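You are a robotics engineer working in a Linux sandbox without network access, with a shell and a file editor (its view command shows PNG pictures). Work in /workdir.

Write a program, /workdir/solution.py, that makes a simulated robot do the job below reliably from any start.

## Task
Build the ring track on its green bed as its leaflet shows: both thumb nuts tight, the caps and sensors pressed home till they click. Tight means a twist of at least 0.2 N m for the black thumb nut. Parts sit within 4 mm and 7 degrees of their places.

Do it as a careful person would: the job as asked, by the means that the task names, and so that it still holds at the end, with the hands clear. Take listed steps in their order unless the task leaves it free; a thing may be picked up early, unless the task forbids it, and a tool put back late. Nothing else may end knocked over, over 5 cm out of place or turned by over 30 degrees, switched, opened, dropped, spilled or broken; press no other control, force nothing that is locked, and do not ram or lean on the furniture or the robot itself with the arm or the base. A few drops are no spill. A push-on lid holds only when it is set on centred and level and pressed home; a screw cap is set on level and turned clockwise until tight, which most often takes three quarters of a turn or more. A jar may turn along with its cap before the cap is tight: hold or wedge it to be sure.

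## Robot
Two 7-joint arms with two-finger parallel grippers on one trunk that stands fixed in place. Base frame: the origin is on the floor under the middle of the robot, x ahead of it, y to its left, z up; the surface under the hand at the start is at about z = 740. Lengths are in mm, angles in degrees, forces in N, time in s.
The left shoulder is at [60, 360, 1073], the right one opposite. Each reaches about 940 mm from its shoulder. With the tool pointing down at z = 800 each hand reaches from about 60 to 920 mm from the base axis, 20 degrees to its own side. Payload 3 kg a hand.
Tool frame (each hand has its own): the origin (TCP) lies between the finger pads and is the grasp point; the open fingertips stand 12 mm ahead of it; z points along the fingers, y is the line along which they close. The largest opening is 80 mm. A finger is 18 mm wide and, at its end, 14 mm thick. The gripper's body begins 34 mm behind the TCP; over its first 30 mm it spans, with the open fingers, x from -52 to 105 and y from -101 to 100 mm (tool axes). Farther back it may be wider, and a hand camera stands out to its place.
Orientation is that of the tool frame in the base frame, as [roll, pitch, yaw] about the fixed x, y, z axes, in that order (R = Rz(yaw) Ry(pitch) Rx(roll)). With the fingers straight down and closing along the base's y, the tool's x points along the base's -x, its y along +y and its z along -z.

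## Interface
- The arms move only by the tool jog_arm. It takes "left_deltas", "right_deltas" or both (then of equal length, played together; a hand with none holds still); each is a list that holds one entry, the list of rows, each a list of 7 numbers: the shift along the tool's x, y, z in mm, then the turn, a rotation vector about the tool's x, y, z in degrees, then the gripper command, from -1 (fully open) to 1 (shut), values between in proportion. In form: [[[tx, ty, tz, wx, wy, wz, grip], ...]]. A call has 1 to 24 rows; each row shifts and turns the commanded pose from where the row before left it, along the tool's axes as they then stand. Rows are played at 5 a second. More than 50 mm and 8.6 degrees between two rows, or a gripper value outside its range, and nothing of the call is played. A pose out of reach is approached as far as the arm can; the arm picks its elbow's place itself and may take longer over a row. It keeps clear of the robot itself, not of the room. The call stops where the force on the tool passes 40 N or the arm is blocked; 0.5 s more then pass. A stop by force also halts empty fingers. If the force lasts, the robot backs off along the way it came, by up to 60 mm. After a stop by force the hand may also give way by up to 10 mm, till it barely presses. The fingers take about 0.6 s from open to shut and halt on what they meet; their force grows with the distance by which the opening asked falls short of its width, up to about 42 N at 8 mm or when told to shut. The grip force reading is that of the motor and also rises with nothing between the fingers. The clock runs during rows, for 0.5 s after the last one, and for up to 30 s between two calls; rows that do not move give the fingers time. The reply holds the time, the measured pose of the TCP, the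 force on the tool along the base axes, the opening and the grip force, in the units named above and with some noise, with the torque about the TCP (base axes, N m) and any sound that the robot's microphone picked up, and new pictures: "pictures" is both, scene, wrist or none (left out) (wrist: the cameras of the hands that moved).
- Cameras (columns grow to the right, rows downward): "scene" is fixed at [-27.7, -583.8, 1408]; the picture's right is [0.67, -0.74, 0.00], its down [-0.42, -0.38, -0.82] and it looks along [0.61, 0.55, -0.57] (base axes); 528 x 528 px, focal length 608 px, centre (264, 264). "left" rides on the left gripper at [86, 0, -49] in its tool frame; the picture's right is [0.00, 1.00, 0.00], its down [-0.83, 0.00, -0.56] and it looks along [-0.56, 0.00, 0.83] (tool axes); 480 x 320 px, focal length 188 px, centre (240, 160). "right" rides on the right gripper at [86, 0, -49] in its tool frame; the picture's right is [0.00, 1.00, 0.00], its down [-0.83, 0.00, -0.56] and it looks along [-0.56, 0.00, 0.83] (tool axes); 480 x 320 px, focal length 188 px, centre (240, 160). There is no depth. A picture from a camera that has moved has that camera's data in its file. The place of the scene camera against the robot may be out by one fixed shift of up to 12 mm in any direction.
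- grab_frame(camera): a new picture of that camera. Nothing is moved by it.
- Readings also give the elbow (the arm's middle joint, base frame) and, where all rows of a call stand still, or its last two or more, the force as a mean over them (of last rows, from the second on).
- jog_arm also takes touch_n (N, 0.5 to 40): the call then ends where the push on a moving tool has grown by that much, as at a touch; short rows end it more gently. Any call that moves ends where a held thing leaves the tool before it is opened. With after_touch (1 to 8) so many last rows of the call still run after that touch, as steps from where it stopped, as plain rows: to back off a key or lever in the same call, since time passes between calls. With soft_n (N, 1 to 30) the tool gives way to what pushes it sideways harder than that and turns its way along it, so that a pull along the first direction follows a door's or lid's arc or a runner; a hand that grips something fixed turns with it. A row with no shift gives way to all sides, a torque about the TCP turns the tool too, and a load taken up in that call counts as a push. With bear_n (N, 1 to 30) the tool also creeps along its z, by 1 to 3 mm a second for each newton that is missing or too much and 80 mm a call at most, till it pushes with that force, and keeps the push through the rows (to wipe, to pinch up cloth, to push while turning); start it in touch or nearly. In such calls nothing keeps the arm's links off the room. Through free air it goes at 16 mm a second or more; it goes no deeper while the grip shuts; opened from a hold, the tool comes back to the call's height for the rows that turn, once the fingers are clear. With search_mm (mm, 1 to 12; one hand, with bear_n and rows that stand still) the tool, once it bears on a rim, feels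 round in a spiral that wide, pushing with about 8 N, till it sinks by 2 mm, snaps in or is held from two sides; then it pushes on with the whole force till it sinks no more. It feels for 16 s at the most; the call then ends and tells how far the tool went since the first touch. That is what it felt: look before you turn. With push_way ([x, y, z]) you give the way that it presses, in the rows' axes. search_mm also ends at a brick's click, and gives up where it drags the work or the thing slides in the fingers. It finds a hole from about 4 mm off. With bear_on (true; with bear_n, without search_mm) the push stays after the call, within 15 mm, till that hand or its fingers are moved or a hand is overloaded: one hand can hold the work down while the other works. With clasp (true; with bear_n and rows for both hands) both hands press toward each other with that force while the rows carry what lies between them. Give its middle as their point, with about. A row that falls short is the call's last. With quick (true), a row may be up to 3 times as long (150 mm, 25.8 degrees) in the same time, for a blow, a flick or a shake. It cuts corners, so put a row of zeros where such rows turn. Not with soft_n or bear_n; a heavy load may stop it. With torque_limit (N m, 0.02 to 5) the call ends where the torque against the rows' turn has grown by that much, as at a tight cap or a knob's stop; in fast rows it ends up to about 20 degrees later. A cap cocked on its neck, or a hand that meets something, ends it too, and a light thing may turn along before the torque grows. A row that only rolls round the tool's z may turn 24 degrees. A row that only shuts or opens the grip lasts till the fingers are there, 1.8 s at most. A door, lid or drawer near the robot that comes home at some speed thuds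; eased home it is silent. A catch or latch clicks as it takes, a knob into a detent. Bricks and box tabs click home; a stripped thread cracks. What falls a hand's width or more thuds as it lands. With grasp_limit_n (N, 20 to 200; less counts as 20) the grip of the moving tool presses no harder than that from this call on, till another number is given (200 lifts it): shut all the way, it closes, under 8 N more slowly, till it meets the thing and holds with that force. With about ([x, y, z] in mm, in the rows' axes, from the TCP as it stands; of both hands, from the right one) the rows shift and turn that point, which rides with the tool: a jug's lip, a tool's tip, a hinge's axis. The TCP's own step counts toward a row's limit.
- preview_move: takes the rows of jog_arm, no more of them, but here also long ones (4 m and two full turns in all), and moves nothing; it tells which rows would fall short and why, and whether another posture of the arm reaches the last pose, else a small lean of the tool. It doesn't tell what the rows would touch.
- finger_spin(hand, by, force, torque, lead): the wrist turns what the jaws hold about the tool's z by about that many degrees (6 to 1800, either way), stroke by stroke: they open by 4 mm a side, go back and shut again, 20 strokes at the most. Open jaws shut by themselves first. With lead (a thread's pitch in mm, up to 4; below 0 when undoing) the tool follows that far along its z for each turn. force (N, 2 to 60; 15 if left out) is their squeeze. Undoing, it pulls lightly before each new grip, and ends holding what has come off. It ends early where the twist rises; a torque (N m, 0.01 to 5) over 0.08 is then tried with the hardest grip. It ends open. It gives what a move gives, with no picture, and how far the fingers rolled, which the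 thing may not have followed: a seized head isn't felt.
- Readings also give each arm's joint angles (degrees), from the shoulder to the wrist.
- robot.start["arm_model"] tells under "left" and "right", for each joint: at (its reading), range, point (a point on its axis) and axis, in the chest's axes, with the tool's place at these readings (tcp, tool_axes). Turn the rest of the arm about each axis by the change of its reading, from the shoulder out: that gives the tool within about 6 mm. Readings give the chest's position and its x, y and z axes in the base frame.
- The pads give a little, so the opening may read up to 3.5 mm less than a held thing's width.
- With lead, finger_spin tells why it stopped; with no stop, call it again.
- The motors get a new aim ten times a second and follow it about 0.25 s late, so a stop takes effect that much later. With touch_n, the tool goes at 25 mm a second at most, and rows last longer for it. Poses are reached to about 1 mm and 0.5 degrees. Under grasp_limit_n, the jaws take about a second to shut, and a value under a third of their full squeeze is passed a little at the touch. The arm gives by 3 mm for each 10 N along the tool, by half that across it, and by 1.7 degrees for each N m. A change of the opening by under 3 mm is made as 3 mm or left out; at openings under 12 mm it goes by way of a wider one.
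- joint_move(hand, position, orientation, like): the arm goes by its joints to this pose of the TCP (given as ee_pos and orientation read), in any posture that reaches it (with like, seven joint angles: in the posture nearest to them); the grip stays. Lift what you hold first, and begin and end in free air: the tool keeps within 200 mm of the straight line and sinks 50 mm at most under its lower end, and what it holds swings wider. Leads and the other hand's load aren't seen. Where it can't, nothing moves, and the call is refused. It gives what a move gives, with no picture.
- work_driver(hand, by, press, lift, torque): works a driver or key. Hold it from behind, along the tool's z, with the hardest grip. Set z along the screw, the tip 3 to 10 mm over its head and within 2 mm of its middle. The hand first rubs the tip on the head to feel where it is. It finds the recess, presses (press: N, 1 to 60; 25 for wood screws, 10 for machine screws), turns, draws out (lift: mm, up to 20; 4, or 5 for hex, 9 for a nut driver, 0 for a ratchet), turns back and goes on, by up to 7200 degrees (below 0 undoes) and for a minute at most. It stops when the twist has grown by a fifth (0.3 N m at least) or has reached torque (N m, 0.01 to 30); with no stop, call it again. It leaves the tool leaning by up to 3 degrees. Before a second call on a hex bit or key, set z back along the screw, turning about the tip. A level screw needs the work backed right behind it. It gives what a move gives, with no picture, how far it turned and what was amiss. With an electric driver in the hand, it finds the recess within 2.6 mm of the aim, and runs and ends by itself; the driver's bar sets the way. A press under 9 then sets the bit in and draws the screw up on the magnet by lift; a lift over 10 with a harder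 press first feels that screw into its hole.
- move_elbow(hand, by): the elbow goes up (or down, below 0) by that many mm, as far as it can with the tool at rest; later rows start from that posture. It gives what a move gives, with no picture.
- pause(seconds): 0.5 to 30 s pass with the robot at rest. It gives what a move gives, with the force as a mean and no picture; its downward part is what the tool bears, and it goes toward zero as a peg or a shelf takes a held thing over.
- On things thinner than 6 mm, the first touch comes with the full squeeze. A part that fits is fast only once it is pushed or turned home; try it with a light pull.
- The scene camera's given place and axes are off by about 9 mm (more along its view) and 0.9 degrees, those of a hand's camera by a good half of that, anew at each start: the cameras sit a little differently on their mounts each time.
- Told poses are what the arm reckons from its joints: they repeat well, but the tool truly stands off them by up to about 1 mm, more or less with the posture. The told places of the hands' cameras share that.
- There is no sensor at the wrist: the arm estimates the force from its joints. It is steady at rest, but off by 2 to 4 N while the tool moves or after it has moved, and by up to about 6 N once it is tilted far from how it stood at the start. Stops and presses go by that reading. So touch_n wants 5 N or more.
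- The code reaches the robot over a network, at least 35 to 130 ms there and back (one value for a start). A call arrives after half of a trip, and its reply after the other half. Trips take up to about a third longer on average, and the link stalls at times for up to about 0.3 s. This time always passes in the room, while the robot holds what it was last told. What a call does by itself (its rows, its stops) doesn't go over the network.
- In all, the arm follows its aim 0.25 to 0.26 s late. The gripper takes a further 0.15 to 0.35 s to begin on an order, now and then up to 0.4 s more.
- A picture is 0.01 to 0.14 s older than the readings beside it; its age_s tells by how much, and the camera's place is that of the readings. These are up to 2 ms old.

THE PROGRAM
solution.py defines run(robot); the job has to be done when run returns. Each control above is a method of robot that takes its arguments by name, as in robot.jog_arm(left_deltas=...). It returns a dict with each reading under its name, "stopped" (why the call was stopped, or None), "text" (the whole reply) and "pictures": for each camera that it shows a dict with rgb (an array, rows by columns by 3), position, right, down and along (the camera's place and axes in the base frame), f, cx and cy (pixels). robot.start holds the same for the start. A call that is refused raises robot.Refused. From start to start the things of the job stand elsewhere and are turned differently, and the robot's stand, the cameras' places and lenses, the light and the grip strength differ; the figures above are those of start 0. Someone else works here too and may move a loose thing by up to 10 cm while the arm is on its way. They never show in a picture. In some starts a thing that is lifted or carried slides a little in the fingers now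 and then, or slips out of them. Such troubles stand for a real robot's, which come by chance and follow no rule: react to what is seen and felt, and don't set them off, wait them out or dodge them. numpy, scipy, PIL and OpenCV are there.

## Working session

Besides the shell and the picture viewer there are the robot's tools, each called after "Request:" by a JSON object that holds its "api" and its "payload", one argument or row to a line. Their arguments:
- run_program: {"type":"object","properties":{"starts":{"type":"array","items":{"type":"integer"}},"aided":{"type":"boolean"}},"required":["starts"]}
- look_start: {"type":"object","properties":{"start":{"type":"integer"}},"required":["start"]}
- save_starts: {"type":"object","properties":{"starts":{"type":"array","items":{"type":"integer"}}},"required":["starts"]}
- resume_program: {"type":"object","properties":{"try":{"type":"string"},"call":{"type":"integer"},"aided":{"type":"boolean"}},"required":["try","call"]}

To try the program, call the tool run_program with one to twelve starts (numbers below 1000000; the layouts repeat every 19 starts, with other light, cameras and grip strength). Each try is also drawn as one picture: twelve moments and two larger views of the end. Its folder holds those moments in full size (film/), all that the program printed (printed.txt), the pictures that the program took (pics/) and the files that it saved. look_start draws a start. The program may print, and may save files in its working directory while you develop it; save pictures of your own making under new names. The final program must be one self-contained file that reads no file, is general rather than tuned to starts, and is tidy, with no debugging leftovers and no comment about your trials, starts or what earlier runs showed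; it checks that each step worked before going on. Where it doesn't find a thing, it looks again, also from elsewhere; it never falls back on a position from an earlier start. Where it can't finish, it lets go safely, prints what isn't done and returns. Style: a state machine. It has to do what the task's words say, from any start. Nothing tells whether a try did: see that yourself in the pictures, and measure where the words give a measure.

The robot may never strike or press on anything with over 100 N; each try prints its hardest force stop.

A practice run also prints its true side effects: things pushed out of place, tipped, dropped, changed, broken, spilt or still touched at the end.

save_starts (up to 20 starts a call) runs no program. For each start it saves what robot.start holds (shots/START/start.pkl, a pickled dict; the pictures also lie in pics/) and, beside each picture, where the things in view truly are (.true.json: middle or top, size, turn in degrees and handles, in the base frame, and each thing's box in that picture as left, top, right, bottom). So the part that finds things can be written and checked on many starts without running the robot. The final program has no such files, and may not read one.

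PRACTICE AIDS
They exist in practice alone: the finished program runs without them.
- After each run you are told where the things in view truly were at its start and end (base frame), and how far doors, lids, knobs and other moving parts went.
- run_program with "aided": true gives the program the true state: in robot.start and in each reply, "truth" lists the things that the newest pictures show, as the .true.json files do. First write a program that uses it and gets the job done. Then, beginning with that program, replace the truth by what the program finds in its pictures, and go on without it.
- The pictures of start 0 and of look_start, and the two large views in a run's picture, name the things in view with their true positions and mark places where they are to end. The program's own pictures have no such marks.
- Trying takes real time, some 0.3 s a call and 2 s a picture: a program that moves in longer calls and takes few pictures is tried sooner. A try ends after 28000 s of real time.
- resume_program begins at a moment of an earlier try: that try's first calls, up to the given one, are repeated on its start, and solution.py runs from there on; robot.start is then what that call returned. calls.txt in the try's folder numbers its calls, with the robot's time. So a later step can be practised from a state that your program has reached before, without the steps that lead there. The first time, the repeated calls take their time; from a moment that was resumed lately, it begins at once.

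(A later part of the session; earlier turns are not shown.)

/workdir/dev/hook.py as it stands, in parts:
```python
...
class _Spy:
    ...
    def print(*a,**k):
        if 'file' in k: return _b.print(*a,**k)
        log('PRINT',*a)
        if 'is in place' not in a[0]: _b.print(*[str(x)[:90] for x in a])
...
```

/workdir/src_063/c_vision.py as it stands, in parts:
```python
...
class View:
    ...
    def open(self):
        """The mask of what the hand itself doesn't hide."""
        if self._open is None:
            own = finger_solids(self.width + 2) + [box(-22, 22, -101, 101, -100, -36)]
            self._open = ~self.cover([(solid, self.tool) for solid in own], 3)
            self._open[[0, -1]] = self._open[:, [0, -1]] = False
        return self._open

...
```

View /tmp/m224.png

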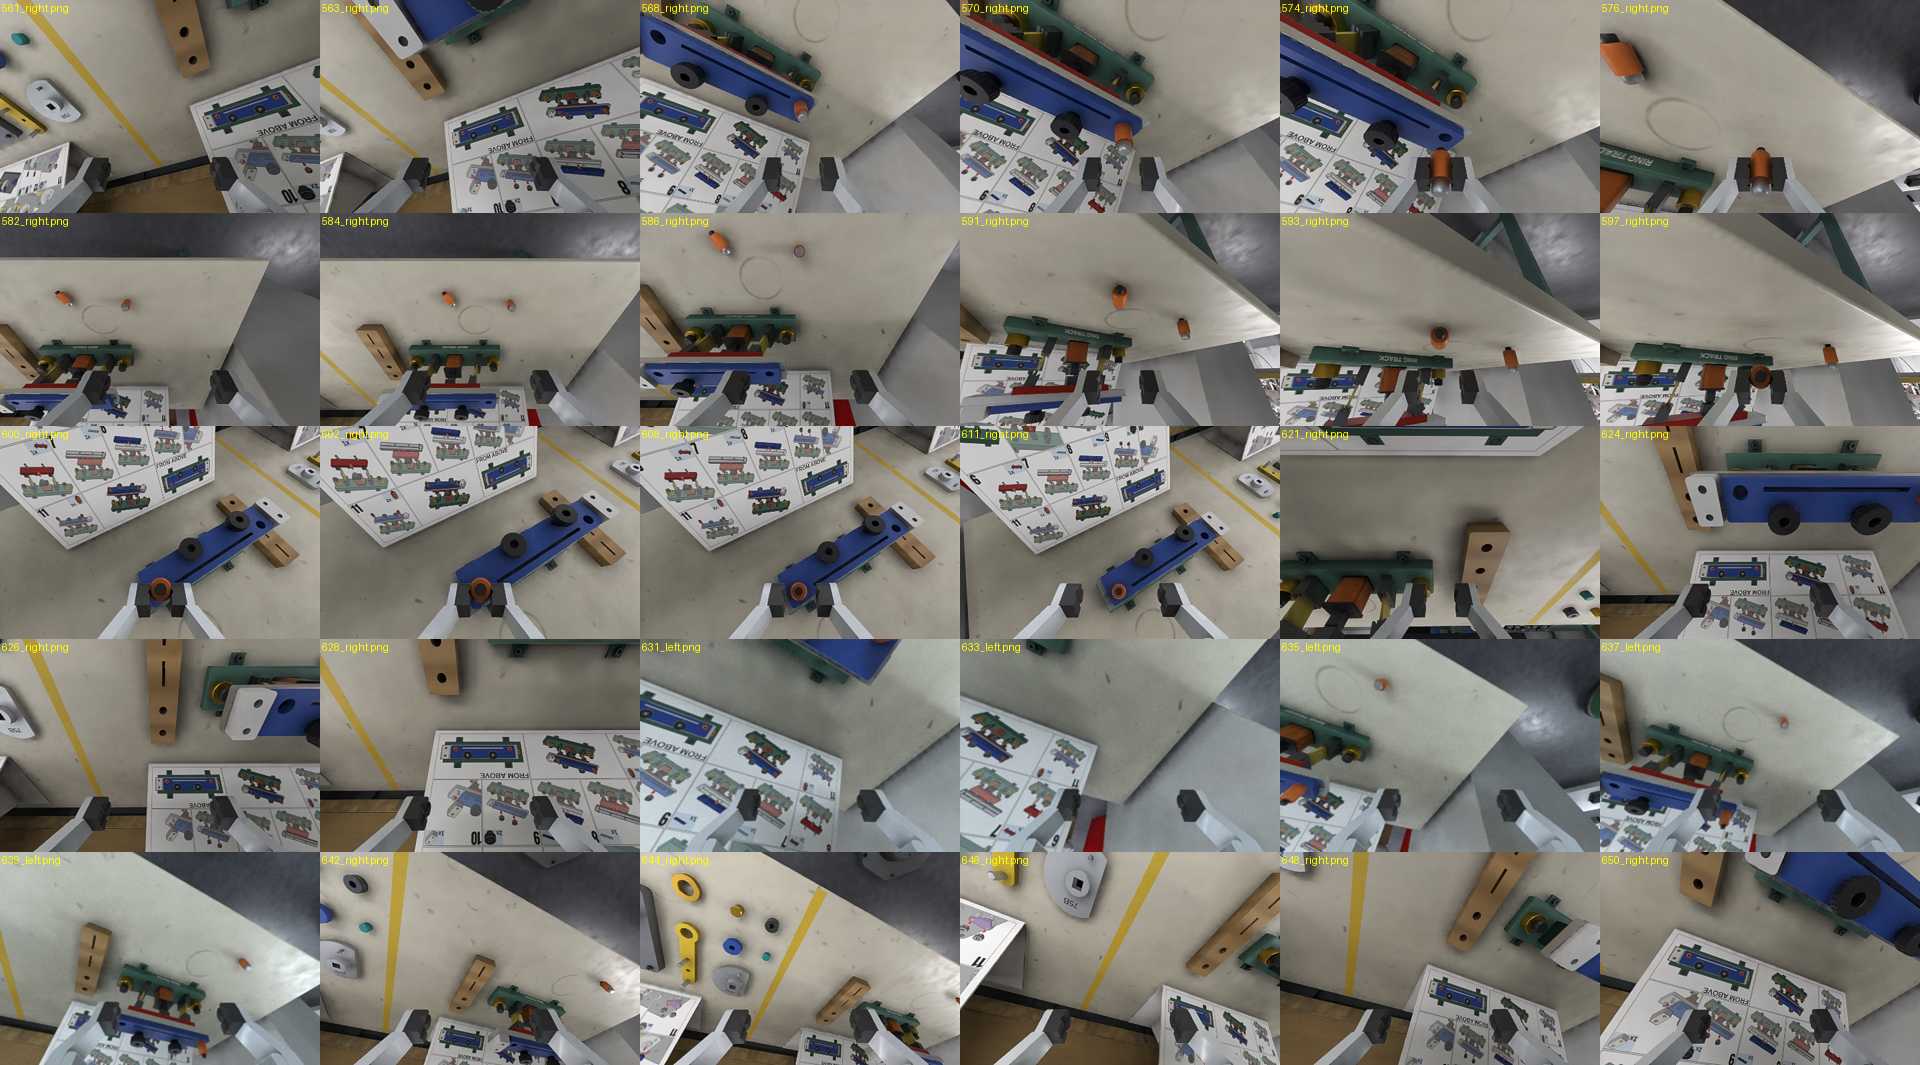

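```bash
cd /workdir && python - <<'E'
from PIL import Image,ImageDraw
import glob
fs=sorted(glob.glob('runs/063_start224/pics/*.png'))
fs=[f for f in fs if 490<=int(f.split('/')[-1][:3])<=561]
print([f.split('/')[-1] for f in fs])
sel=fs[-20:]
W=Image.new('RGB',(4*480,5*320))
for i,f in enumerate(sel):
    im=Image.open(f).convert('RGB')
    ImageDraw.Draw(im).text((2,2),f.split('/')[-1],fill=(255,255,0))
    W.paste(im,((i%4)*480,(i//4)*320))
W.save('/tmp/m224b.png')
E
sed -n 1,230p src/b_models.py
```

```text
['490_right.png', '492_right.png', '494_right.png', '497_left.png', '499_left.png', '501_left.png', '503_left.png', '505_left.png', '509_right.png', '511_right.png', '513_right.png', '515_right.png', '517_right.png', '523_right.png', '525_right.png', '529_right.png', '531_right.png', '536_right.png', '538_right.png', '541_right.png', '544_left.png', '546_left.png', '548_left.png', '550_left.png', '552_left.png', '555_right.png', '557_right.png', '559_right.png', '561_right.png']
# ----------------------------------------------------------------------------------------------
# The kit, as its leaflet shows it. The bed's frame lies on the table under its middle: x along
# the bed to the right, y toward the leaflet.
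# ----------------------------------------------------------------------------------------------

TABLE_Z = 740.0
SLANT = 12.0
SLANT_UP = turn(y=SLANT)[:3, 2]


def socket(x, base, length):
    """A slanted socket for a leaf spring that stands on a face (or hangs from it: length < 0)."""
    mouth = carry(shift(x, 0, base) @ turn(y=SLANT), block(14, 40.6, length - 1, length).high)
    foot = mouth - np.outer((mouth[:, 2] - base) / SLANT_UP[2], SLANT_UP)
    return Solid(foot, mouth, "dark") if length > 0 else Solid(mouth, foot, "dark")


BED = Shape([block(222.8, 62.8, 0, 18, "green", 4), block(14, 14, 18, 74.7, "dark"),
             rod(8, 18, 46, "steel", -94), rod(8, 18, 46, "steel", 94),
             socket(-60.8, 18, 28.8), socket(45.2, 18, 28.8)]
            + [solid for x in (-70, 70) for y in (-39.7, 39.7)
               for solid in (box(x - 10, x + 10, y - 8.3, y + 8.3, 0, 3.3, "green"),
                             rod(9, 3.3, 6.5, "dark", x, y))])
BED_OUTLINE = Shape([solid for solid in BED.solids if solid.paint == "green"], creases=False)
RACK = Shape([block(45, 186, 0, 22, "wood", 2), hole(circle(12, 0, 29), 22),
              hole(circle(12, 0, 72), 22)])
RACK_SLOTS = [shift(0, y, 6) @ turn(y=tilt) for tilt in (0, 5, -5) for y in (-71, -23)]
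COIL = Shape([block(37.6, 37.6, 0, 3, "dark", 2), block(34, 34, 3, 37, "copper", 4),
              block(37.6, 37.6, 37, 40, "dark", 2), hole(rectangle(-7.5, 7.5, -7.5, 7.5), 40)])
SPRING = Shape([Solid(block(1.4, 27, 0, 1).low, block(3, 30, 0, 2.5).high, "yellow"),
                block(3, 30, 2.5, 65.5, "yellow"),
                Solid(block(3, 30, 0, 65.5).high, block(1.4, 27, 0, 68).high, "yellow")])
WEIGHT = Shape([rod(29.2, 0, 18, "brass"), hole(circle(9), 18),
                hole(circle(9), 0).moved(turn(x=180))])
CAP = Shape([rod(17.6, 0, 9, "dark"), rod(17.6, 9, 12.6, "dark", taper=0.84),
             hole(circle(8), 0).moved(turn(x=180))])
CARRIER = Shape([block(139.4, 41.4, 18.3, 27.3, "red"), socket(-53, 18.3, -17.3),
                 socket(53, 18.3, -17.3), box(-17.6, 3.6, -12.5, 12.5, 4.5, 18.3, "dark"),
                 rod(8, 27.3, 54.5, "steel", -36, 10), rod(8, 27.3, 54.5, "steel", 36, 10)])


def through(outline, height):
    """The two mouths of a hole through a plate."""
    mirrored = (np.array(outline) * [1, -1])[::-1]
    return [hole(outline, height), hole(mirrored, 0).moved(turn(x=180))]


CHUTE = Shape([block(220, 44, 0, 9.6, "grey"), rod(6, 9.6, 20, "steel", 97.5, -12),
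               rod(6, 9.6, 20, "steel", 97.5, 12)]
              + through(circle(8.2, -38, 10), 9.6) + through(circle(8.2, 34, 10), 9.6))
RAIL = Shape([block(184.4, 40, 0, 9, "blue", 3)]
             + through(circle(8.2, -28.5, 10), 9) + through(circle(8.2, 43.5, 10), 9)
             + through(circle(11.6, -78.5, -8), 9) + through(circle(11.6, 78.5, -8), 9)
             + through(rectangle(-59.5, 59.5, -12.7, -9), 9))
NUT = Shape([rod(15, 0, 8, "dark"), rod(25.4, 8, 17.5, "dark")] + through(circle(8), 17.5))
STOP = Shape([block(22, 42, 0, 13.8, "white", 2)]
             + through(circle(6, 0, -12), 13.8) + through(circle(6, 0, 12), 13.8))
SENSOR = Shape([rod(11.8, 0, 8, "steel"), rod(16, 8, 28, "orange"), rod(7.7, 28, 33, "dark")])
ROLLER = Shape([rod(23.5, 0, 14, "dark"), hole(circle(10), 14)])
TAPE = Shape([block(19, 640, -2, -1, "yellow")])
LEAFLET = Shape([Solid(box(-210, 210, 0, 190, 0, 1).low, box(-210, 210, 132, 140, 0, 265).high, None)])

# The bench that the bed is bolted to: its free top, and the pillar, the back board and the
# neighbouring workplace that stand round it.
BENCH_LOW, BENCH_HIGH = (-356, -213), (490, 300)
SURROUNDS = Shape([box(-600, -375, -20, 500, -50, 700), box(-400, 800, 362, 450, 0, 700),
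                   box(520, 800, 125, 400, 0, 280), box(570, 800, -225, 125, 0, 70)])


@dataclass(eq=False)
class Kind:
    """A kind of part.

    twins are the moves that leave it as it is, and ways_up the turns with which it can lie, from
    the usual one to the farthest from that. A pinch is a place for the TCP, closing along y, with
    its width and cost; handles are pinches that will do only to move the part aside."""
    name: str
    shape: Shape
    paint: str
    twins: list
    ways_up: list
    pinches: list = ()
    handles: list = ()

    @property
    def long(self):
        return self.shape.radius > 60

    @property
    def plate(self):
        return np.ptp(self.shape.corners[:, 0]) < 6

    @property
    def round(self):
        return len(self.twins) > 8

    def tilt_between(self, a, b):
        """By how much it has to be tipped to get from one pose to the other."""
        return min(angle_between((a @ twin)[2, :3], b[2, :3]) for twin in self.twins)

    def lying(self, spot, way_up):
        """Its pose when it lies that way up, with its middle over the spot."""
        corners = carry(way_up, self.shape.corners)
        x, y, _ = carry(way_up, self.shape.middle)
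        return spot @ shift(-x, -y, -corners[:, 2].min()) @ way_up


@dataclass(eq=False)
class Thing:
    """A thing on the bench. One that has strayed may lie any way up, or askew on something."""
    kind: Kind
    pose: np.ndarray
    strayed: bool = False

    @property
    def middle(self):
        return carry(self.pose, self.kind.shape.middle)

    @property
    def corners(self):
        return carry(self.pose, self.kind.shape.corners)

    @property
    def flat(self):
        return self.kind.plate and abs(self.pose[2, 0]) > 0.985

    @property
    def face_down(self):
        """Whether it is a long part that only two hands can turn the right way up."""
        return self.kind.long and self.pose[2, 2] < -0.85


def bodies_of(things):
    return [(solid, thing.pose) for thing in things for solid in thing.kind.shape.bodies]


def spins(step, height=None):
    """Turns about z; with a height, also those of a part that high when it is turned over."""
    twins = [turn(z=angle) for angle in range(0, 360, step)]
    return twins + ([shift(z=height) @ turn(x=180) @ twin for twin in twins] if height else [])


def pinches_at(distances, height, width):
    """Pinches across a long part, at these distances to either side of its middle."""
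    return [(shift(x, 0, height), width, 6 * (x / 100) ** 2 + abs(x) / 50)
            for x in sorted({side * distance for distance in distances for side in (-1, 1)})]


def fixture(name, shape, paint=None):
    return Kind(name, shape, paint, [UPRIGHT], [UPRIGHT])


UPRIGHT, OVER, ON_SIDE, ON_EDGE = turn(), turn(x=180), turn(y=90), turn(x=90)
KINDS = {kind.name: kind for kind in [
    Kind("coil", COIL, "copper", spins(90, 40), [UPRIGHT, ON_SIDE], [(shift(z=37), 38, 0)]),
    Kind("spring", SPRING, "yellow", spins(180, 68), [ON_SIDE, ON_EDGE, UPRIGHT],
         [(shift(z=59) @ turn(z=90), 3, 0), (shift(z=57), 30, 6), (shift(z=47), 30, 8)],
         [(shift(z=34), 30, 0), (shift(z=34) @ turn(z=90), 3, 0), (shift(z=34) @ turn(x=90), 68, 3)]),
    Kind("weight", WEIGHT, "brass", spins(15, 18), [UPRIGHT, ON_SIDE], [(shift(z=16), 29, 0)],
         [(shift(z=9) @ turn(x=90), 18, 3)]),
    Kind("cap", CAP, "dark", spins(15), [UPRIGHT, ON_SIDE, OVER], [(shift(z=5), 17.5, 0)],
         [(shift(z=6.3) @ turn(x=90), 12.6, 3)]),
    Kind("carrier", CARRIER, "red", [UPRIGHT], [UPRIGHT, ON_EDGE, turn(x=-90), turn(x=134)],
         pinches_at(range(0, 60, 14), 27, 42),
         [(shift(x, 10, 44) @ turn(z=90), 8, 5) for x in (-36, 36)]),
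    Kind("chute", CHUTE, "grey", [UPRIGHT], [UPRIGHT, turn(y=-2.8) @ OVER],
         pinches_at(range(0, 61, 15), 5, 44), pinches_at((75, 88, 100), 5, 44)),
    Kind("rail", RAIL, "blue", [UPRIGHT], [UPRIGHT, OVER],
         pinches_at(range(0, 61, 15), 5, 40), pinches_at((72, 83), 5, 40)),
    Kind("nut", NUT, "dark", spins(15), [UPRIGHT, turn(y=57), ON_SIDE, OVER],
         [(shift(z=14), 25.5, 0)], [(shift(z=8.7) @ turn(x=90), 17.5, 3)]),
    Kind("stop", STOP, "white", spins(180, 13.8), [UPRIGHT, ON_SIDE, ON_EDGE],
         [(shift(z=6.9), 42, 0), (shift(z=6.9) @ turn(z=90), 22, 0.5)],
         [(shift(z=6.9) @ turn(x=90), 13.8, 3)]),
    Kind("sensor", SENSOR, "orange", spins(15), [ON_SIDE, UPRIGHT],
         [(shift(z=24), 15.6, 1), (shift(z=18), 15.6, 0)],
         [(shift(z=16.5) @ turn(x=90), 33, 3), (shift(z=10), 15.6, 0)]),
    Kind("roller", ROLLER, "dark", spins(15), [UPRIGHT]),
    fixture("bed", BED, "green"), fixture("rack", RACK, "wood"), fixture("leaflet", LEAFLET),
    fixture("tape", TAPE), fixture("surrounds", SURROUNDS)]}
```

View /tmp/m224b.png

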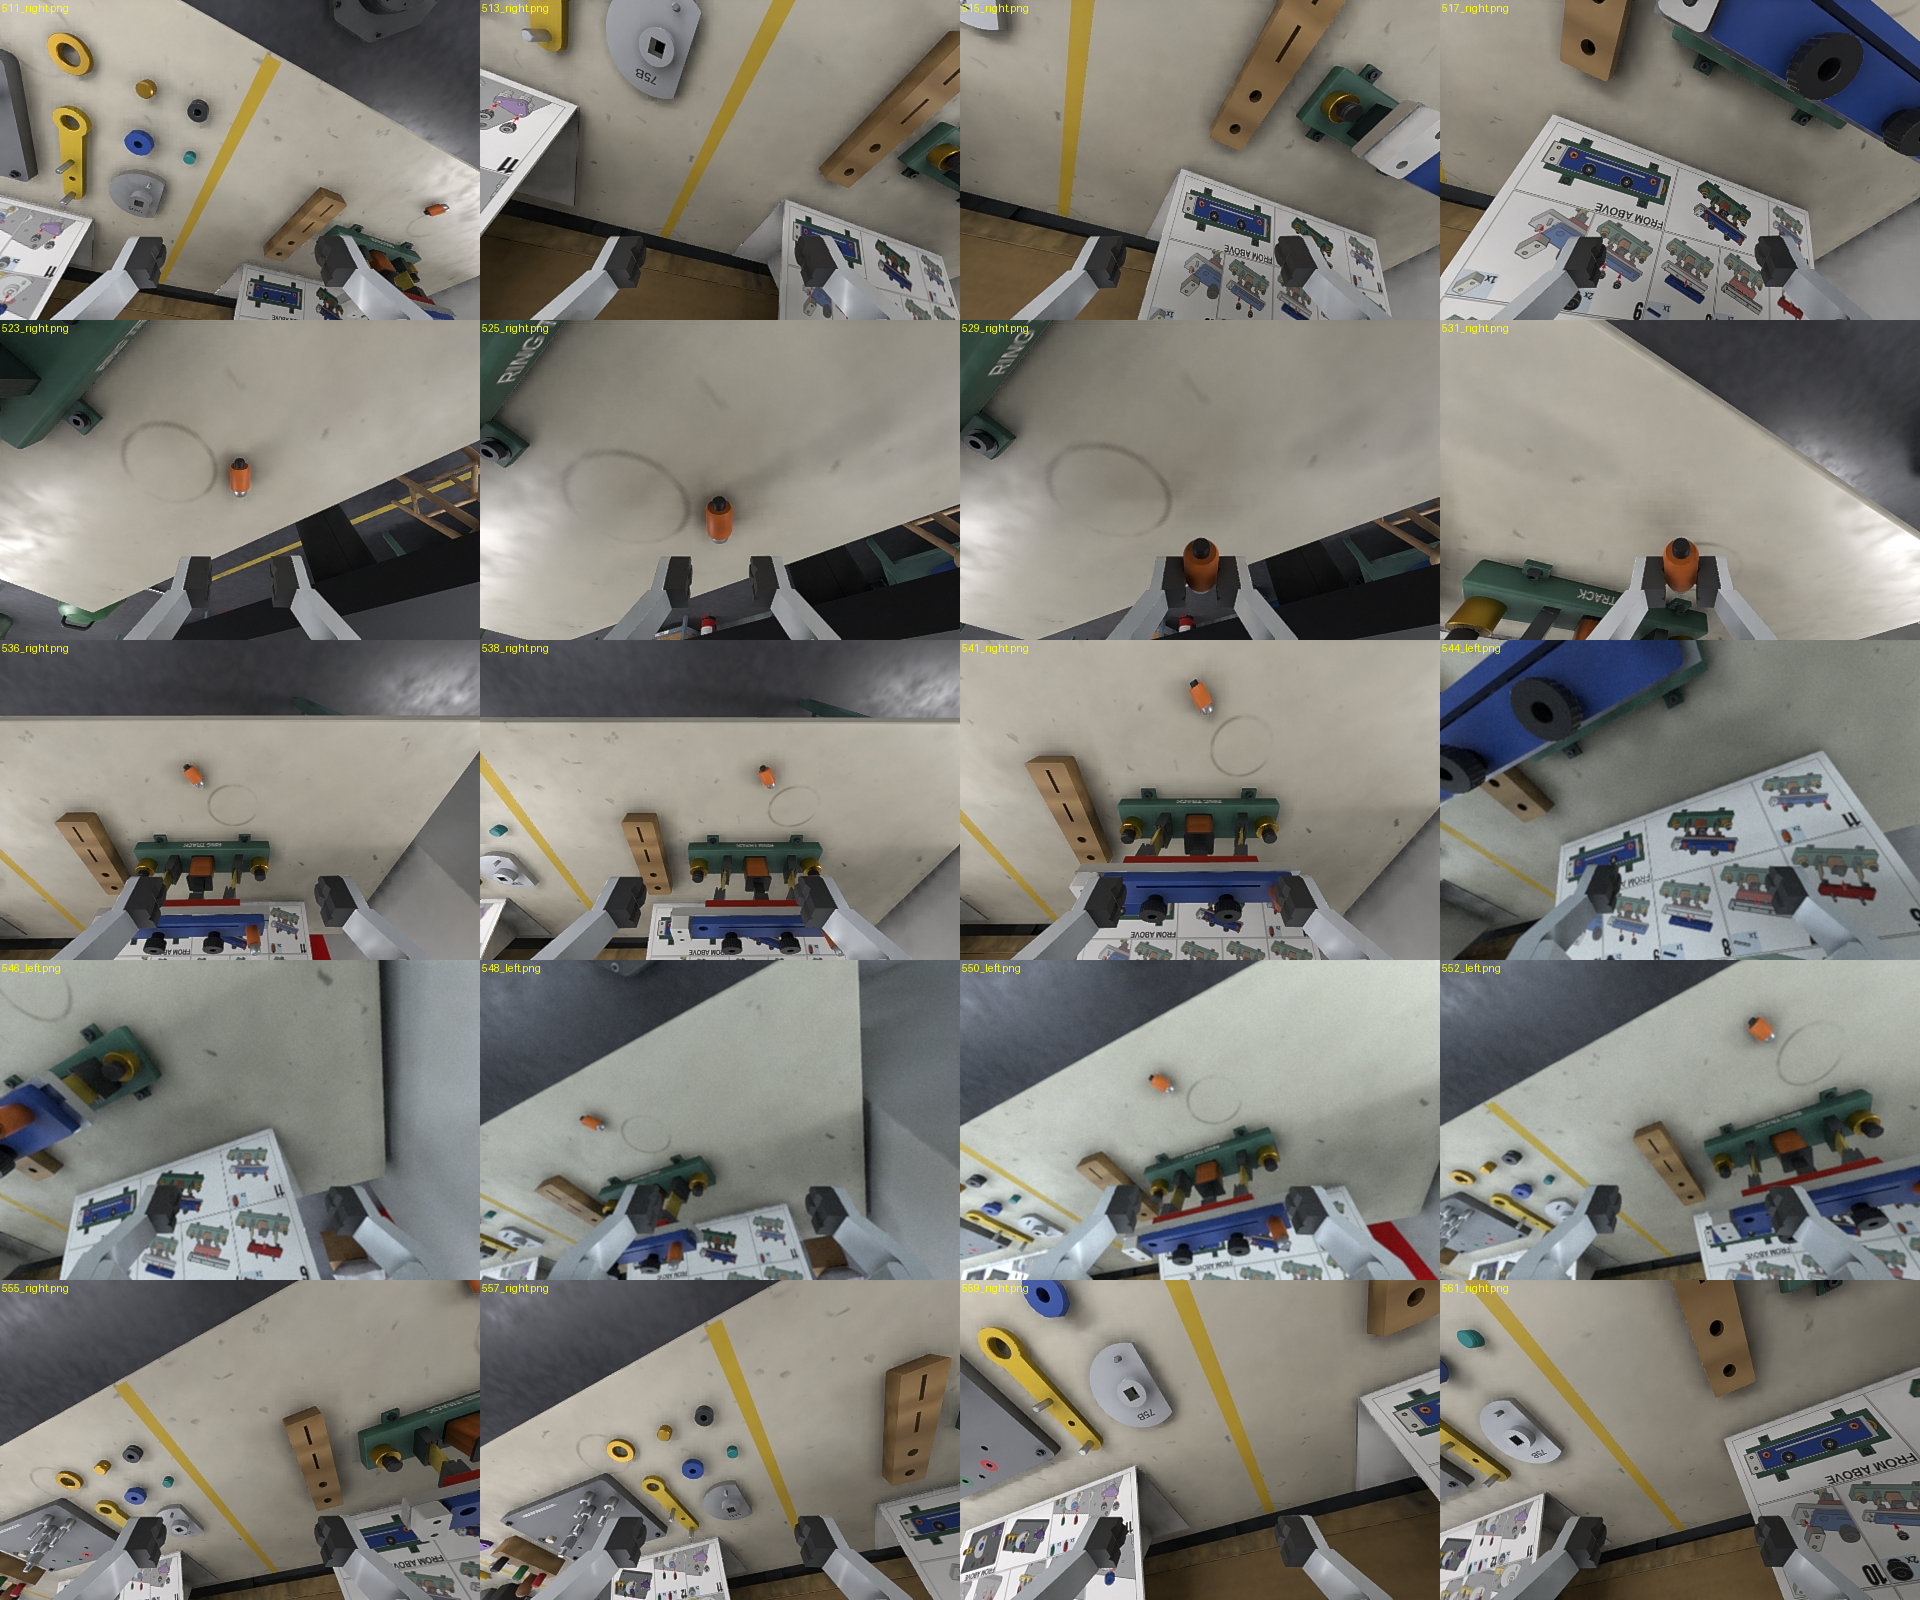

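```bash
cd /workdir && python - <<'E'
from PIL import Image,ImageDraw
import glob
fs=sorted(glob.glob('runs/063_start224/pics/*.png'))
fs=[f for f in fs if 420<=int(f.split('/')[-1][:3])<=495]
print([f.split('/')[-1] for f in fs])
sel=fs[-16:]
W=Image.new('RGB',(4*480,4*320))
for i,f in enumerate(sel):
    im=Image.open(f).convert('RGB')
    ImageDraw.Draw(im).text((2,2),f.split('/')[-1],fill=(255,255,0))
    W.paste(im,((i%4)*480,(i//4)*320))
W.save('/tmp/m224c.png')
E
```

```text
['421_right.png', '423_right.png', '426_right.png', '429_right.png', '434_right.png', '437_right.png', '441_right.png', '444_right.png', '446_right.png', '453_right.png', '470_right.png', '473_right.png', '475_right.png', '477_right.png', '480_left.png', '483_left.png', '486_right.png', '488_right.png', '490_right.png', '492_right.png', '494_right.png']
```

View /tmp/m224c.png

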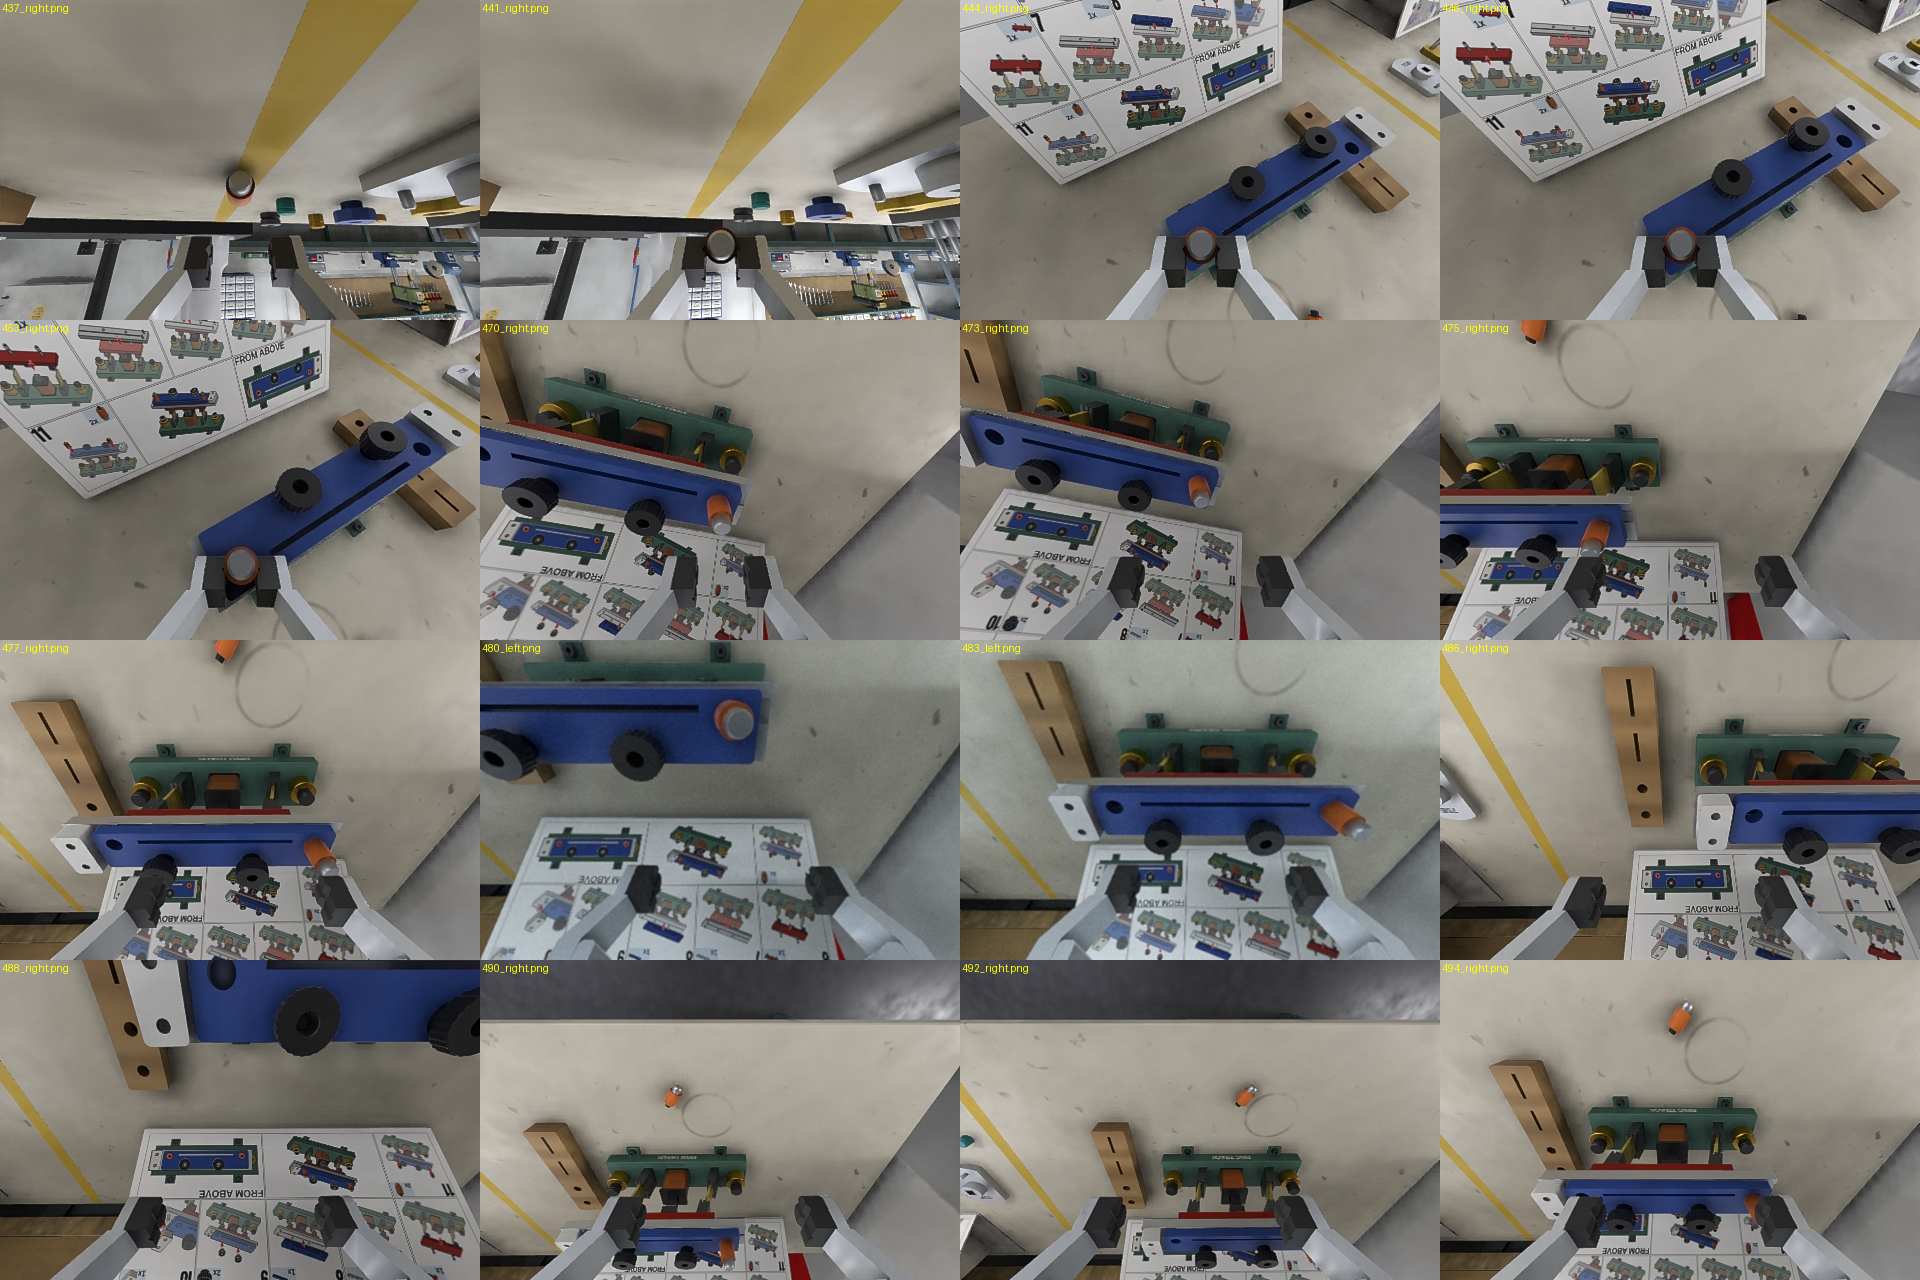

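```bash
cd /workdir && python - <<'E'
from PIL import Image,ImageDraw
import glob
fs=sorted(glob.glob('runs/063_start224/pics/*.png'))
fs=[f for f in fs if 400<=int(f.split('/')[-1][:3])<=437]
print([f.split('/')[-1] for f in fs])
sel=fs[-8:]
W=Image.new('RGB',(4*480,2*320))
for i,f in enumerate(sel):
    im=Image.open(f).convert('RGB')
    ImageDraw.Draw(im).text((2,2),f.split('/')[-1],fill=(255,255,0))
    W.paste(im,((i%4)*480,(i//4)*320))
W.save('/tmp/m224d.png')
E
cat runs/063_start224/pics/437_right.json; sed -n 1,140p src/c_vision.py; cat dev/hook.py | head -120
```

```text
['403_right.png', '406_right.png', '411_right.png', '413_right.png', '417_right.png', '419_right.png', '421_right.png', '423_right.png', '426_right.png', '429_right.png', '434_right.png', '437_right.png']
{"position": [729.6, -350.0, 787.2], "right": [0.1773, -0.9841, -0.0034], "down": [-0.4224, -0.0792, 0.9029], "along": [-0.8889, -0.1587, -0.4298], "f": 187.7, "cx": 240.0, "cy": 160.0, "age_s": 0.03}# ----------------------------------------------------------------------------------------------
# Pictures
# ----------------------------------------------------------------------------------------------

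# Each paint's brightness, red and blue against the table's (logarithms), as one or two ranges.
PAINTS = {
    "blue": [((-1.6, 0.3), (-0.7, -0.1), (0.33, 1.1))],
    "brass": [((-1.8, 0.6), (0.08, 0.36), (-1.7, -0.48))],
    "copper": [((-1.6, -0.3), (0.26, 0.85), (-1.1, -0.15))],
    "dark": [((-3.2, -0.5), (-0.15, 0.1), (0.025, 0.26)), ((-3.4, -1.0), (-0.15, 0.3), (-0.2, 0.26))],
    "green": [((-1.6, 0.0), (-0.9, -0.2), (-0.25, 0.15))],
    "grey": [((-0.6, 0.8), (-0.11, -0.01), (0.052, 0.19))],
    "hole": [((-3.8, -0.6), (-1.5, 2.0), (-2.0, 2.0))],
    "orange": [((-1.9, 0.4), (0.27, 0.8), (-0.95, -0.16))],
    "red": [((-1.6, 0.1), (0.65, 1.8), (-0.38, 0.15))],
    "steel": [((-1.1, 0.8), (-0.12, 0.1), (0.025, 0.19))],
    "table": [((-0.9, 0.35), (-0.035, 0.035), (-0.05, 0.04))],
    "white": [((-0.5, 0.8), (-0.08, 0.01), (0.03, 0.14))],
    "wood": [((-1.2, 0.2), (0.08, 0.28), (-0.46, -0.12))],
    "yellow": [((-1.5, 0.5), (0.03, 0.24), (-1.2, -0.38))],
}
ALIKE = {"brass": ["yellow"], "yellow": ["brass"], "copper": ["orange"], "orange": ["copper"],
         "white": ["grey", "steel"], "grey": ["white", "steel"], "steel": ["grey", "white"]}


def finger_solids(width):
    tip = box(-9.5, 9.5, 0, 14, -10, 12)
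    shank = Solid(box(-11, 11, 8, 28, -42, 0).low, box(-10, 10, 3, 15, -42, -5).high, None)
    return [solid.moved(turn(z=side) @ shift(y=width / 2))
            for side in (0, 180) for solid in (tip, shank)]


def tones(rgb):
    logs = np.log(rgb + 6.0)
    return np.stack([np.log(rgb.mean(-1) + 6.0), logs[..., 0] - logs[..., 1],
                     logs[..., 2] - logs[..., 1]], -1)


def blur(image, sigma):
    return cv2.GaussianBlur(np.asarray(image, np.float32), (0, 0), sigma)


def read(image, pixels, interpolation=cv2.INTER_LINEAR):
    """The image's values at a two-dimensional array of pixels."""
    pixels = pixels.astype(np.float32)
    return cv2.remap(image, pixels[..., 0], pixels[..., 1], interpolation,
                     borderMode=cv2.BORDER_REPLICATE)


@dataclass
class Camera:
    """A hand camera: its pose on the tool, and the tone that the table has in it."""
    mount: np.ndarray
    table_tone: np.ndarray = None


class View:
    """A hand camera's picture with the pose that it was taken from."""

    def __init__(self, picture, camera, tool, width):
        self.rgb, self.camera, self.tool, self.width = picture["rgb"], camera, tool, width
        self.focal = picture["f"]
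        self.centre = np.array([picture["cx"], picture["cy"]]) - 0.5
        self.size = np.array(self.rgb.shape[1::-1])
        self.soft = blur(self.rgb, 0.6)
        self._tones, self._open, self._paints = None, None, {}

    @property
    def pose(self):
        return self.tool @ self.camera.mount

    def pixels(self, points):
        """Where points that are given in the camera's frame show."""
        return points[..., :2] / np.maximum(points[..., 2:], 1.0) * self.focal + self.centre

    def project(self, points):
        return self.pixels(carry(inv(self.pose), points))

    def ground(self, pixels, height):
        """Where the rays through these pixels meet a level."""
        flat = (np.asarray(pixels, float) - self.centre) / self.focal
        pose = self.pose
        rays = flat @ pose[:3, :2].T + pose[:3, 2]
        return pose[:3, 3] + rays * (height - pose[2, 3]) / np.minimum(rays[..., 2:], -1e-3)

    def outline(self, solid, pose):
        """The outline in the picture of a solid with that pose in the camera's frame."""
        corners = carry(pose, solid.corners)
        ahead, behind = corners[corners[:, 2] > 8], corners[corners[:, 2] <= 8]
        if len(ahead) and len(behind):
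            a, b = ahead[:, None], behind[None]
            cuts = a + (b - a) * (a[..., 2:] - 8) / (a[..., 2:] - b[..., 2:])
            ahead = np.vstack([ahead, cuts.reshape(-1, 3)])
        if not len(ahead):
            return np.full((3, 2), -10.0)
        return cv2.convexHull(self.pixels(ahead).astype(np.float32))[:, 0]

    def cover(self, bodies, grow=0):
        """The mask of what these (solid, pose) pairs cover."""
        mask = np.zeros(self.rgb.shape[:2], np.uint8)
        to_camera = inv(self.pose)
        for solid, pose in bodies:
            outline = self.outline(solid, to_camera @ pose)
            cv2.fillConvexPoly(mask, np.round(outline * 16).astype(np.int32), 1, shift=4)
        return cv2.dilate(mask, np.ones((2 * grow + 1,) * 2, np.uint8)) > 0

    @property
    def open(self):
        """The mask of what the hand itself doesn't hide."""
        if self._open is None:
            own = finger_solids(self.width + 2) + [box(-22, 22, -101, 101, -100, -36)]
            self._open = ~self.cover([(solid, self.tool) for solid in own], 3)
            self._open[[0, -1]] = self._open[:, [0, -1]] = False
        return self._open

    @property
    def tones(self):
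        """Each pixel's tone against that of the table around it."""
        if self._tones is None:
            tone = tones(self.soft) - self.camera.table_tone
            small = cv2.resize(tone, None, fx=0.25, fy=0.25, interpolation=cv2.INTER_AREA)
            around = np.zeros_like(small)
            for spread, sigma in (((0.5, 0.04, 0.04), 16), ((0.25, 0.025, 0.025), 7)):
                weight = np.exp(-0.5 * (((small - around) / spread) ** 2).sum(-1))
                weight *= self.open[2::4, 2::4]
                around = ((blur(small * weight[..., None], sigma) + 0.01 * around)
                          / (blur(weight, sigma)[..., None] + 0.01))
            self._tones = (tone - cv2.resize(around, tuple(self.size))).astype(np.float32)
        return self._tones

    def paint(self, name):
        """How much each pixel looks like that paint, from 0 to 1."""
        if name not in self._paints:
            margins = [(np.minimum(self.tones - low, high - self.tones) / (high - low)).min(-1)
                       for low, high in np.array(PAINTS[name], np.float32).transpose(0, 2, 1)]
            self._paints[name] = np.clip(0.5 + 5 * np.max(margins, 0), 0, 1)
        return self._paints[name]

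    def edge_points(self, shape, pose, screens=()):
        """The shape's visible edge points: indices, pixels, normals and weights.


# ---- dev hook
import pickle as _pk, time as _time, os as _os
np.set_printoptions(suppress=True,linewidth=200,precision=1)
_LOG=open('log.txt','w'); _J=open('joints.txt','w'); _N=[0]; _CALLS=[0]
def log(*a): print(*a,file=_LOG,flush=True)
def six(T): return np.r_[T[:3,3],turn_of(T)]
def _extra(r): return [l.replace('the force on the tool changed by as much as was asked','TOUCH').split('; the commanded pose')[0] for l in r['text'].split('\n') if l and not l.startswith(('left_','right_','chest','t:','left joints','right joints','picture','pics/','stops so far')) and '.png' not in l]
class _Spy:
    def __init__(s,r): s._r=r
    def __getattr__(s,n):
        f=getattr(s._r,n)
        if n in('start','Refused'): return f
        def g(**k):
            _CALLS[0]+=1; r=f(**k); side=k.get('hand') or ('left' if 'left_deltas' in k else 'right')
            if side+'_ee_pos' in r:
                _J.write(' '.join(map(str,[_CALLS[0],int(side=='left'),*r[side+'_ee_pos'],*r[side+'_orientation'],*r[side+'_joint angles']]))+'\n'); _J.flush()
                log(f"   #{_CALLS[0]} {n[:3]} {side[0]} t{r['t']:.0f}",np.array(r[side+'_ee_pos']),'F',np.array(r[side+'_ft_force']),'w',r[side+'_grip_width'],*[f'{a}={b}' for a,b in k.items() if a not in(side+'_deltas','pictures','push_way','hand')],*_extra(r))
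            elif 'fall short' in r['text']: log(f'   #{_CALLS[0]}',n,r['text'][:200])
            return r
        return g
_look=Arm.look
def _look2(self):
    v=_look(self); _N[0]+=1; v.name=str(_N[0]); v.truth=self.reply.get('truth'); log('   view',v.name)
    _pk.dump(dict(self.reply['pictures'][self.side],tp=v.tool[:3,3],tR=v.tool[:3,:3],w=v.width,side=self.side,mount=self.camera.mount,tone=self.camera.table_tone,truth=self.reply.get('truth')),open(f'v{_N[0]}.pkl','wb'))
    return v
Arm.look=_look2
_run=run
def run(robot):
    for c in('left','right'):
        if c not in robot.start['pictures']: robot.start['pictures'][c]=robot.grab_frame(camera=c)['pictures'][c]
    try: _run(_Spy(robot))
    except BaseException:
        import traceback; log(traceback.format_exc()); raise
if 'Builder' in globals():
    import builtins as _b
    def print(*a,**k):
        if 'file' in k: return _b.print(*a,**k)
        log('PRINT',*a)
        if 'is in place' not in a[0]: _b.print(*[str(x)[:90] for x in a])
    def _wrap(cls,name,after):
        f=getattr(cls,name)
        def g(self,*a,**k):
            t=_time.process_time(); r=f(self,*a,**k); after(self,r,_time.process_time()-t,*a); return r
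        setattr(cls,name,g)
    _REC=[]
    def _rec(views,kind,pose):
        _REC.extend((v.name,kind.name,pose) for v in views); _pk.dump(_REC,open('rec.pkl','wb'))
    _NM={'weight':'balance weight','nut':'black thumb nut','rail':'cover rail','stop':'end stop','coil':'magnet coil','chute':'ring chute','carrier':'track carrier','cap':'weight cap','spring':'leaf spring','sensor':'ring sensor'}
    def _tr(v,k,held):
        m=carry(v.tool@held,k.shape.middle); t=min([t for t in v.truth or [] if t['name']==_NM[k.name]],key=lambda t:norm(t['centre']-m),default=None)
        if not t: return ''
        c=carry(inv(v.tool),t['centre']); return f"true {c.round()} tilt {t.get('tilt')} err {(carry(held,k.shape.middle)-c).round()}"
    def _dump(b):
        w=b.world; L=lambda ts:[(t.kind.name,t.pose) for t in ts]
        _pk.dump(dict(bed=w.bed,beds=[a.bed for a in b.arms],cams=[(a.camera.mount,a.camera.table_tone) for a in b.arms],aims=[a.aim for a in b.arms],parked=[a.parked for a in b.arms],arm=b.arms.index(b.arm),fast=L(w.fast),loose=L(w.loose),clutter=[(np.ptp(t.kind.shape.corners,axis=0),t.pose) for t in w.clutter],done=[s.done for s in b.steps],lost=b.lost_at,strayed=[t.strayed for t in w.loose]),open(f'state{_CALLS[0]}.pkl','wb'))
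    def _state(n):
        f=getattr(Builder,n)
        def g(self):
            log('STATE',n,self.step and self.step.name,'call',_CALLS[0])
            if n in('choose','search'): _dump(self)
            t=_time.process_time(); r=f(self); t=_time.process_time()-t
            w=self.world; uv=lambda t:carry(inv(w.bed),t.middle).round()
            if n=='choose' and self.step and self.plan and r is not State.SEARCH: p=self.plan; log('plan',p.thing.kind.name,uv(p.thing),'final' if self.final_move else f'ASIDE{" DRAG" if p.drags else ""} to {p.goal[:2,3]}',p.arm.side,f'cost {p.cost:.1f} leans {norm(lean_of(p.pick)):.0f} {norm(lean_of(p.place())):.0f}',p.grip[:3,3],'' if r is State.APPROACH else 'UNREACHABLE',f'{t:.0f}s')
            if n in('survey','search'): log('found',*[f'{t.kind.name}{uv(t)}'+(f' tilt{angle_between(t.pose[:3,2],UP):.0f}' if n=='search' else '') for t in w.loose[-(15 if n=='survey' else 1):]],'missing',self.missing,'clutter',*[uv(t)[:2] for t in w.clutter if uv(t)[0]<390],f'{t:.0f}s')
            return r
        setattr(Builder,n,g)
    for _s in State:
        if _s.value: _state(_s.value)
    _wrap(Finder,'in_hand',lambda s,r,t,k,h,*a:(log(f'inhand {r[0]:.2f}',six(r[1]@inv(h)),_tr(s.views[0],k,r[1])),_rec(s.views,k,s.views[0].tool@r[1])))
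    _wrap(Finder,'follow',lambda s,r,t,k,p,*a:(log(f'follow {k.name} {r[0]:.2f}',six(inv(p)@r[1])),_rec(s.views[-1:],k,r[1])))
    _wrap(Finder,'refine',lambda s,r,t,v,k,p,sp=None,*a:sp not in(None,ON_LEVEL,EDGE_ON,NEAR_SEAT,ASKEW) and (log(f'{"base" if sp==IN_PLACE else "refine"} {k.name} {r[0]:.2f}',six(inv(p)@r[1])),_rec(v[:1],k,r[1])))
    def _aim(s,r,t,v): log('seat',r[:3,3],'shift',r[:3,3]-s.plan.place()[:3,3])
    _wrap(Builder,'aim_at_base',_aim)
    _CFG=dict(resume=None,drop=0,kinds=None)
    _init=Builder.__init__
    def _init2(self,robot):
        if not _CFG['resume']: return _init(self,robot)
        st=_pk.load(open(_CFG['resume'],'rb')); _init(self,robot); w=self.world=World(st['bed']); self.planner=Planner(w,self.arms,self.steps)
        w.fast=[Thing(KINDS[k],T) for k,T in st['fast']]; w.loose=[Thing(KINDS[k],T) for k,T in st['loose']]
        w.tape=[Thing(KINDS['tape'],w.bed@shift(363,43))]
        for t,f in zip(w.loose,st.get('strayed',[])): t.strayed=f
        w.clutter=[Thing(fixture('clutter',Shape([block(s[0],s[1],0,22)])),T) for s,T in st['clutter']]
        for i,a in enumerate(self.arms): a.bed=st['beds'][i]; a.camera=Camera(*st['cams'][i]); a.aim=st['aims'][i]; a.parked=st['parked'][i]; a.opening=a.width
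        self.arm=self.arms[st['arm']]; self.lost_at=st['lost']
        for s,d in zip(self.steps,st['done']): s.done=d
        self.find_bed=lambda: State.SEARCH if self.lost_at else State.CHOOSE
        _CALLS[0]=int(re.search(r'state(\d+)',_CFG['resume'])[1])+2
    _ch=Builder.choose
    Builder.choose=lambda self: State.END if _CFG.get('until') and next(s for s in self.steps if s.name==_CFG['until']).done else _ch(self)
    Builder.__init__=_init2
    _travel=Builder.travel; _DROPPED=set()
    def _travel2(self,arm,goal,opening=None):
        if arm.holding and self.final_move and self.step not in _DROPPED:
            _DROPPED.add(self.step); rng=np.random.default_rng(int(abs(goal[0,3]*1000)))
            if rng.random()<_CFG['drop'] and (not _CFG['kinds'] or self.step.kind.name in _CFG['kinds']):
                c=self.world.obstacles(self.plan.thing).route(arm,arm.aim,goal,self.plan.loaded_hand); P=arm.path([arm.aim]+c); P=P[:int(rng.integers(0,len(P)))]
                for i in range(0,len(P),24): arm.jog(P[i:i+24])
                log('INJECT drop',self.step.name,carry(inv(arm.bed),arm.aim[:3,3]).round()); arm.open(arm.width+8); arm.open(0); raise Blocked('injected drop')
        return _travel(self,arm,goal,opening)
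    Builder.travel=_travel2
    _bear=Arm.bear
    def _bear2(self,*a,**k):
        r=_bear(self,*a,**k)
        if _CFG.get('tilt'):
            T=self.robot._r.grab_frame(camera=self.side).get('truth') or []; _CALLS[0]+=1
            log('   TILT',[(t['name'][-6:],t['centre'],t.get('tilt')) for t in T if t['name'] in('cover rail','ring sensor') and t['centre'][2]>800])
        return r
    Arm.bear=_bear2
    _ph=Builder.press_home
    import sys as _sys
    def _ph2(s,step):
        ins=_sys._getframe(1).f_code.co_name=='insert' and s.tries[s.step,f'fit the {s.step.name}']<2
        if _CFG.get('nopress') and ins: return
        if _CFG.get('pop') and ins and step.kind.name=='sensor': s.arm.felt_home=True; return
        _ph(s,step)
        if _CFG.get('pop') and ins:
            for i in range(30):
                if not s.arm.felt_home: break
```

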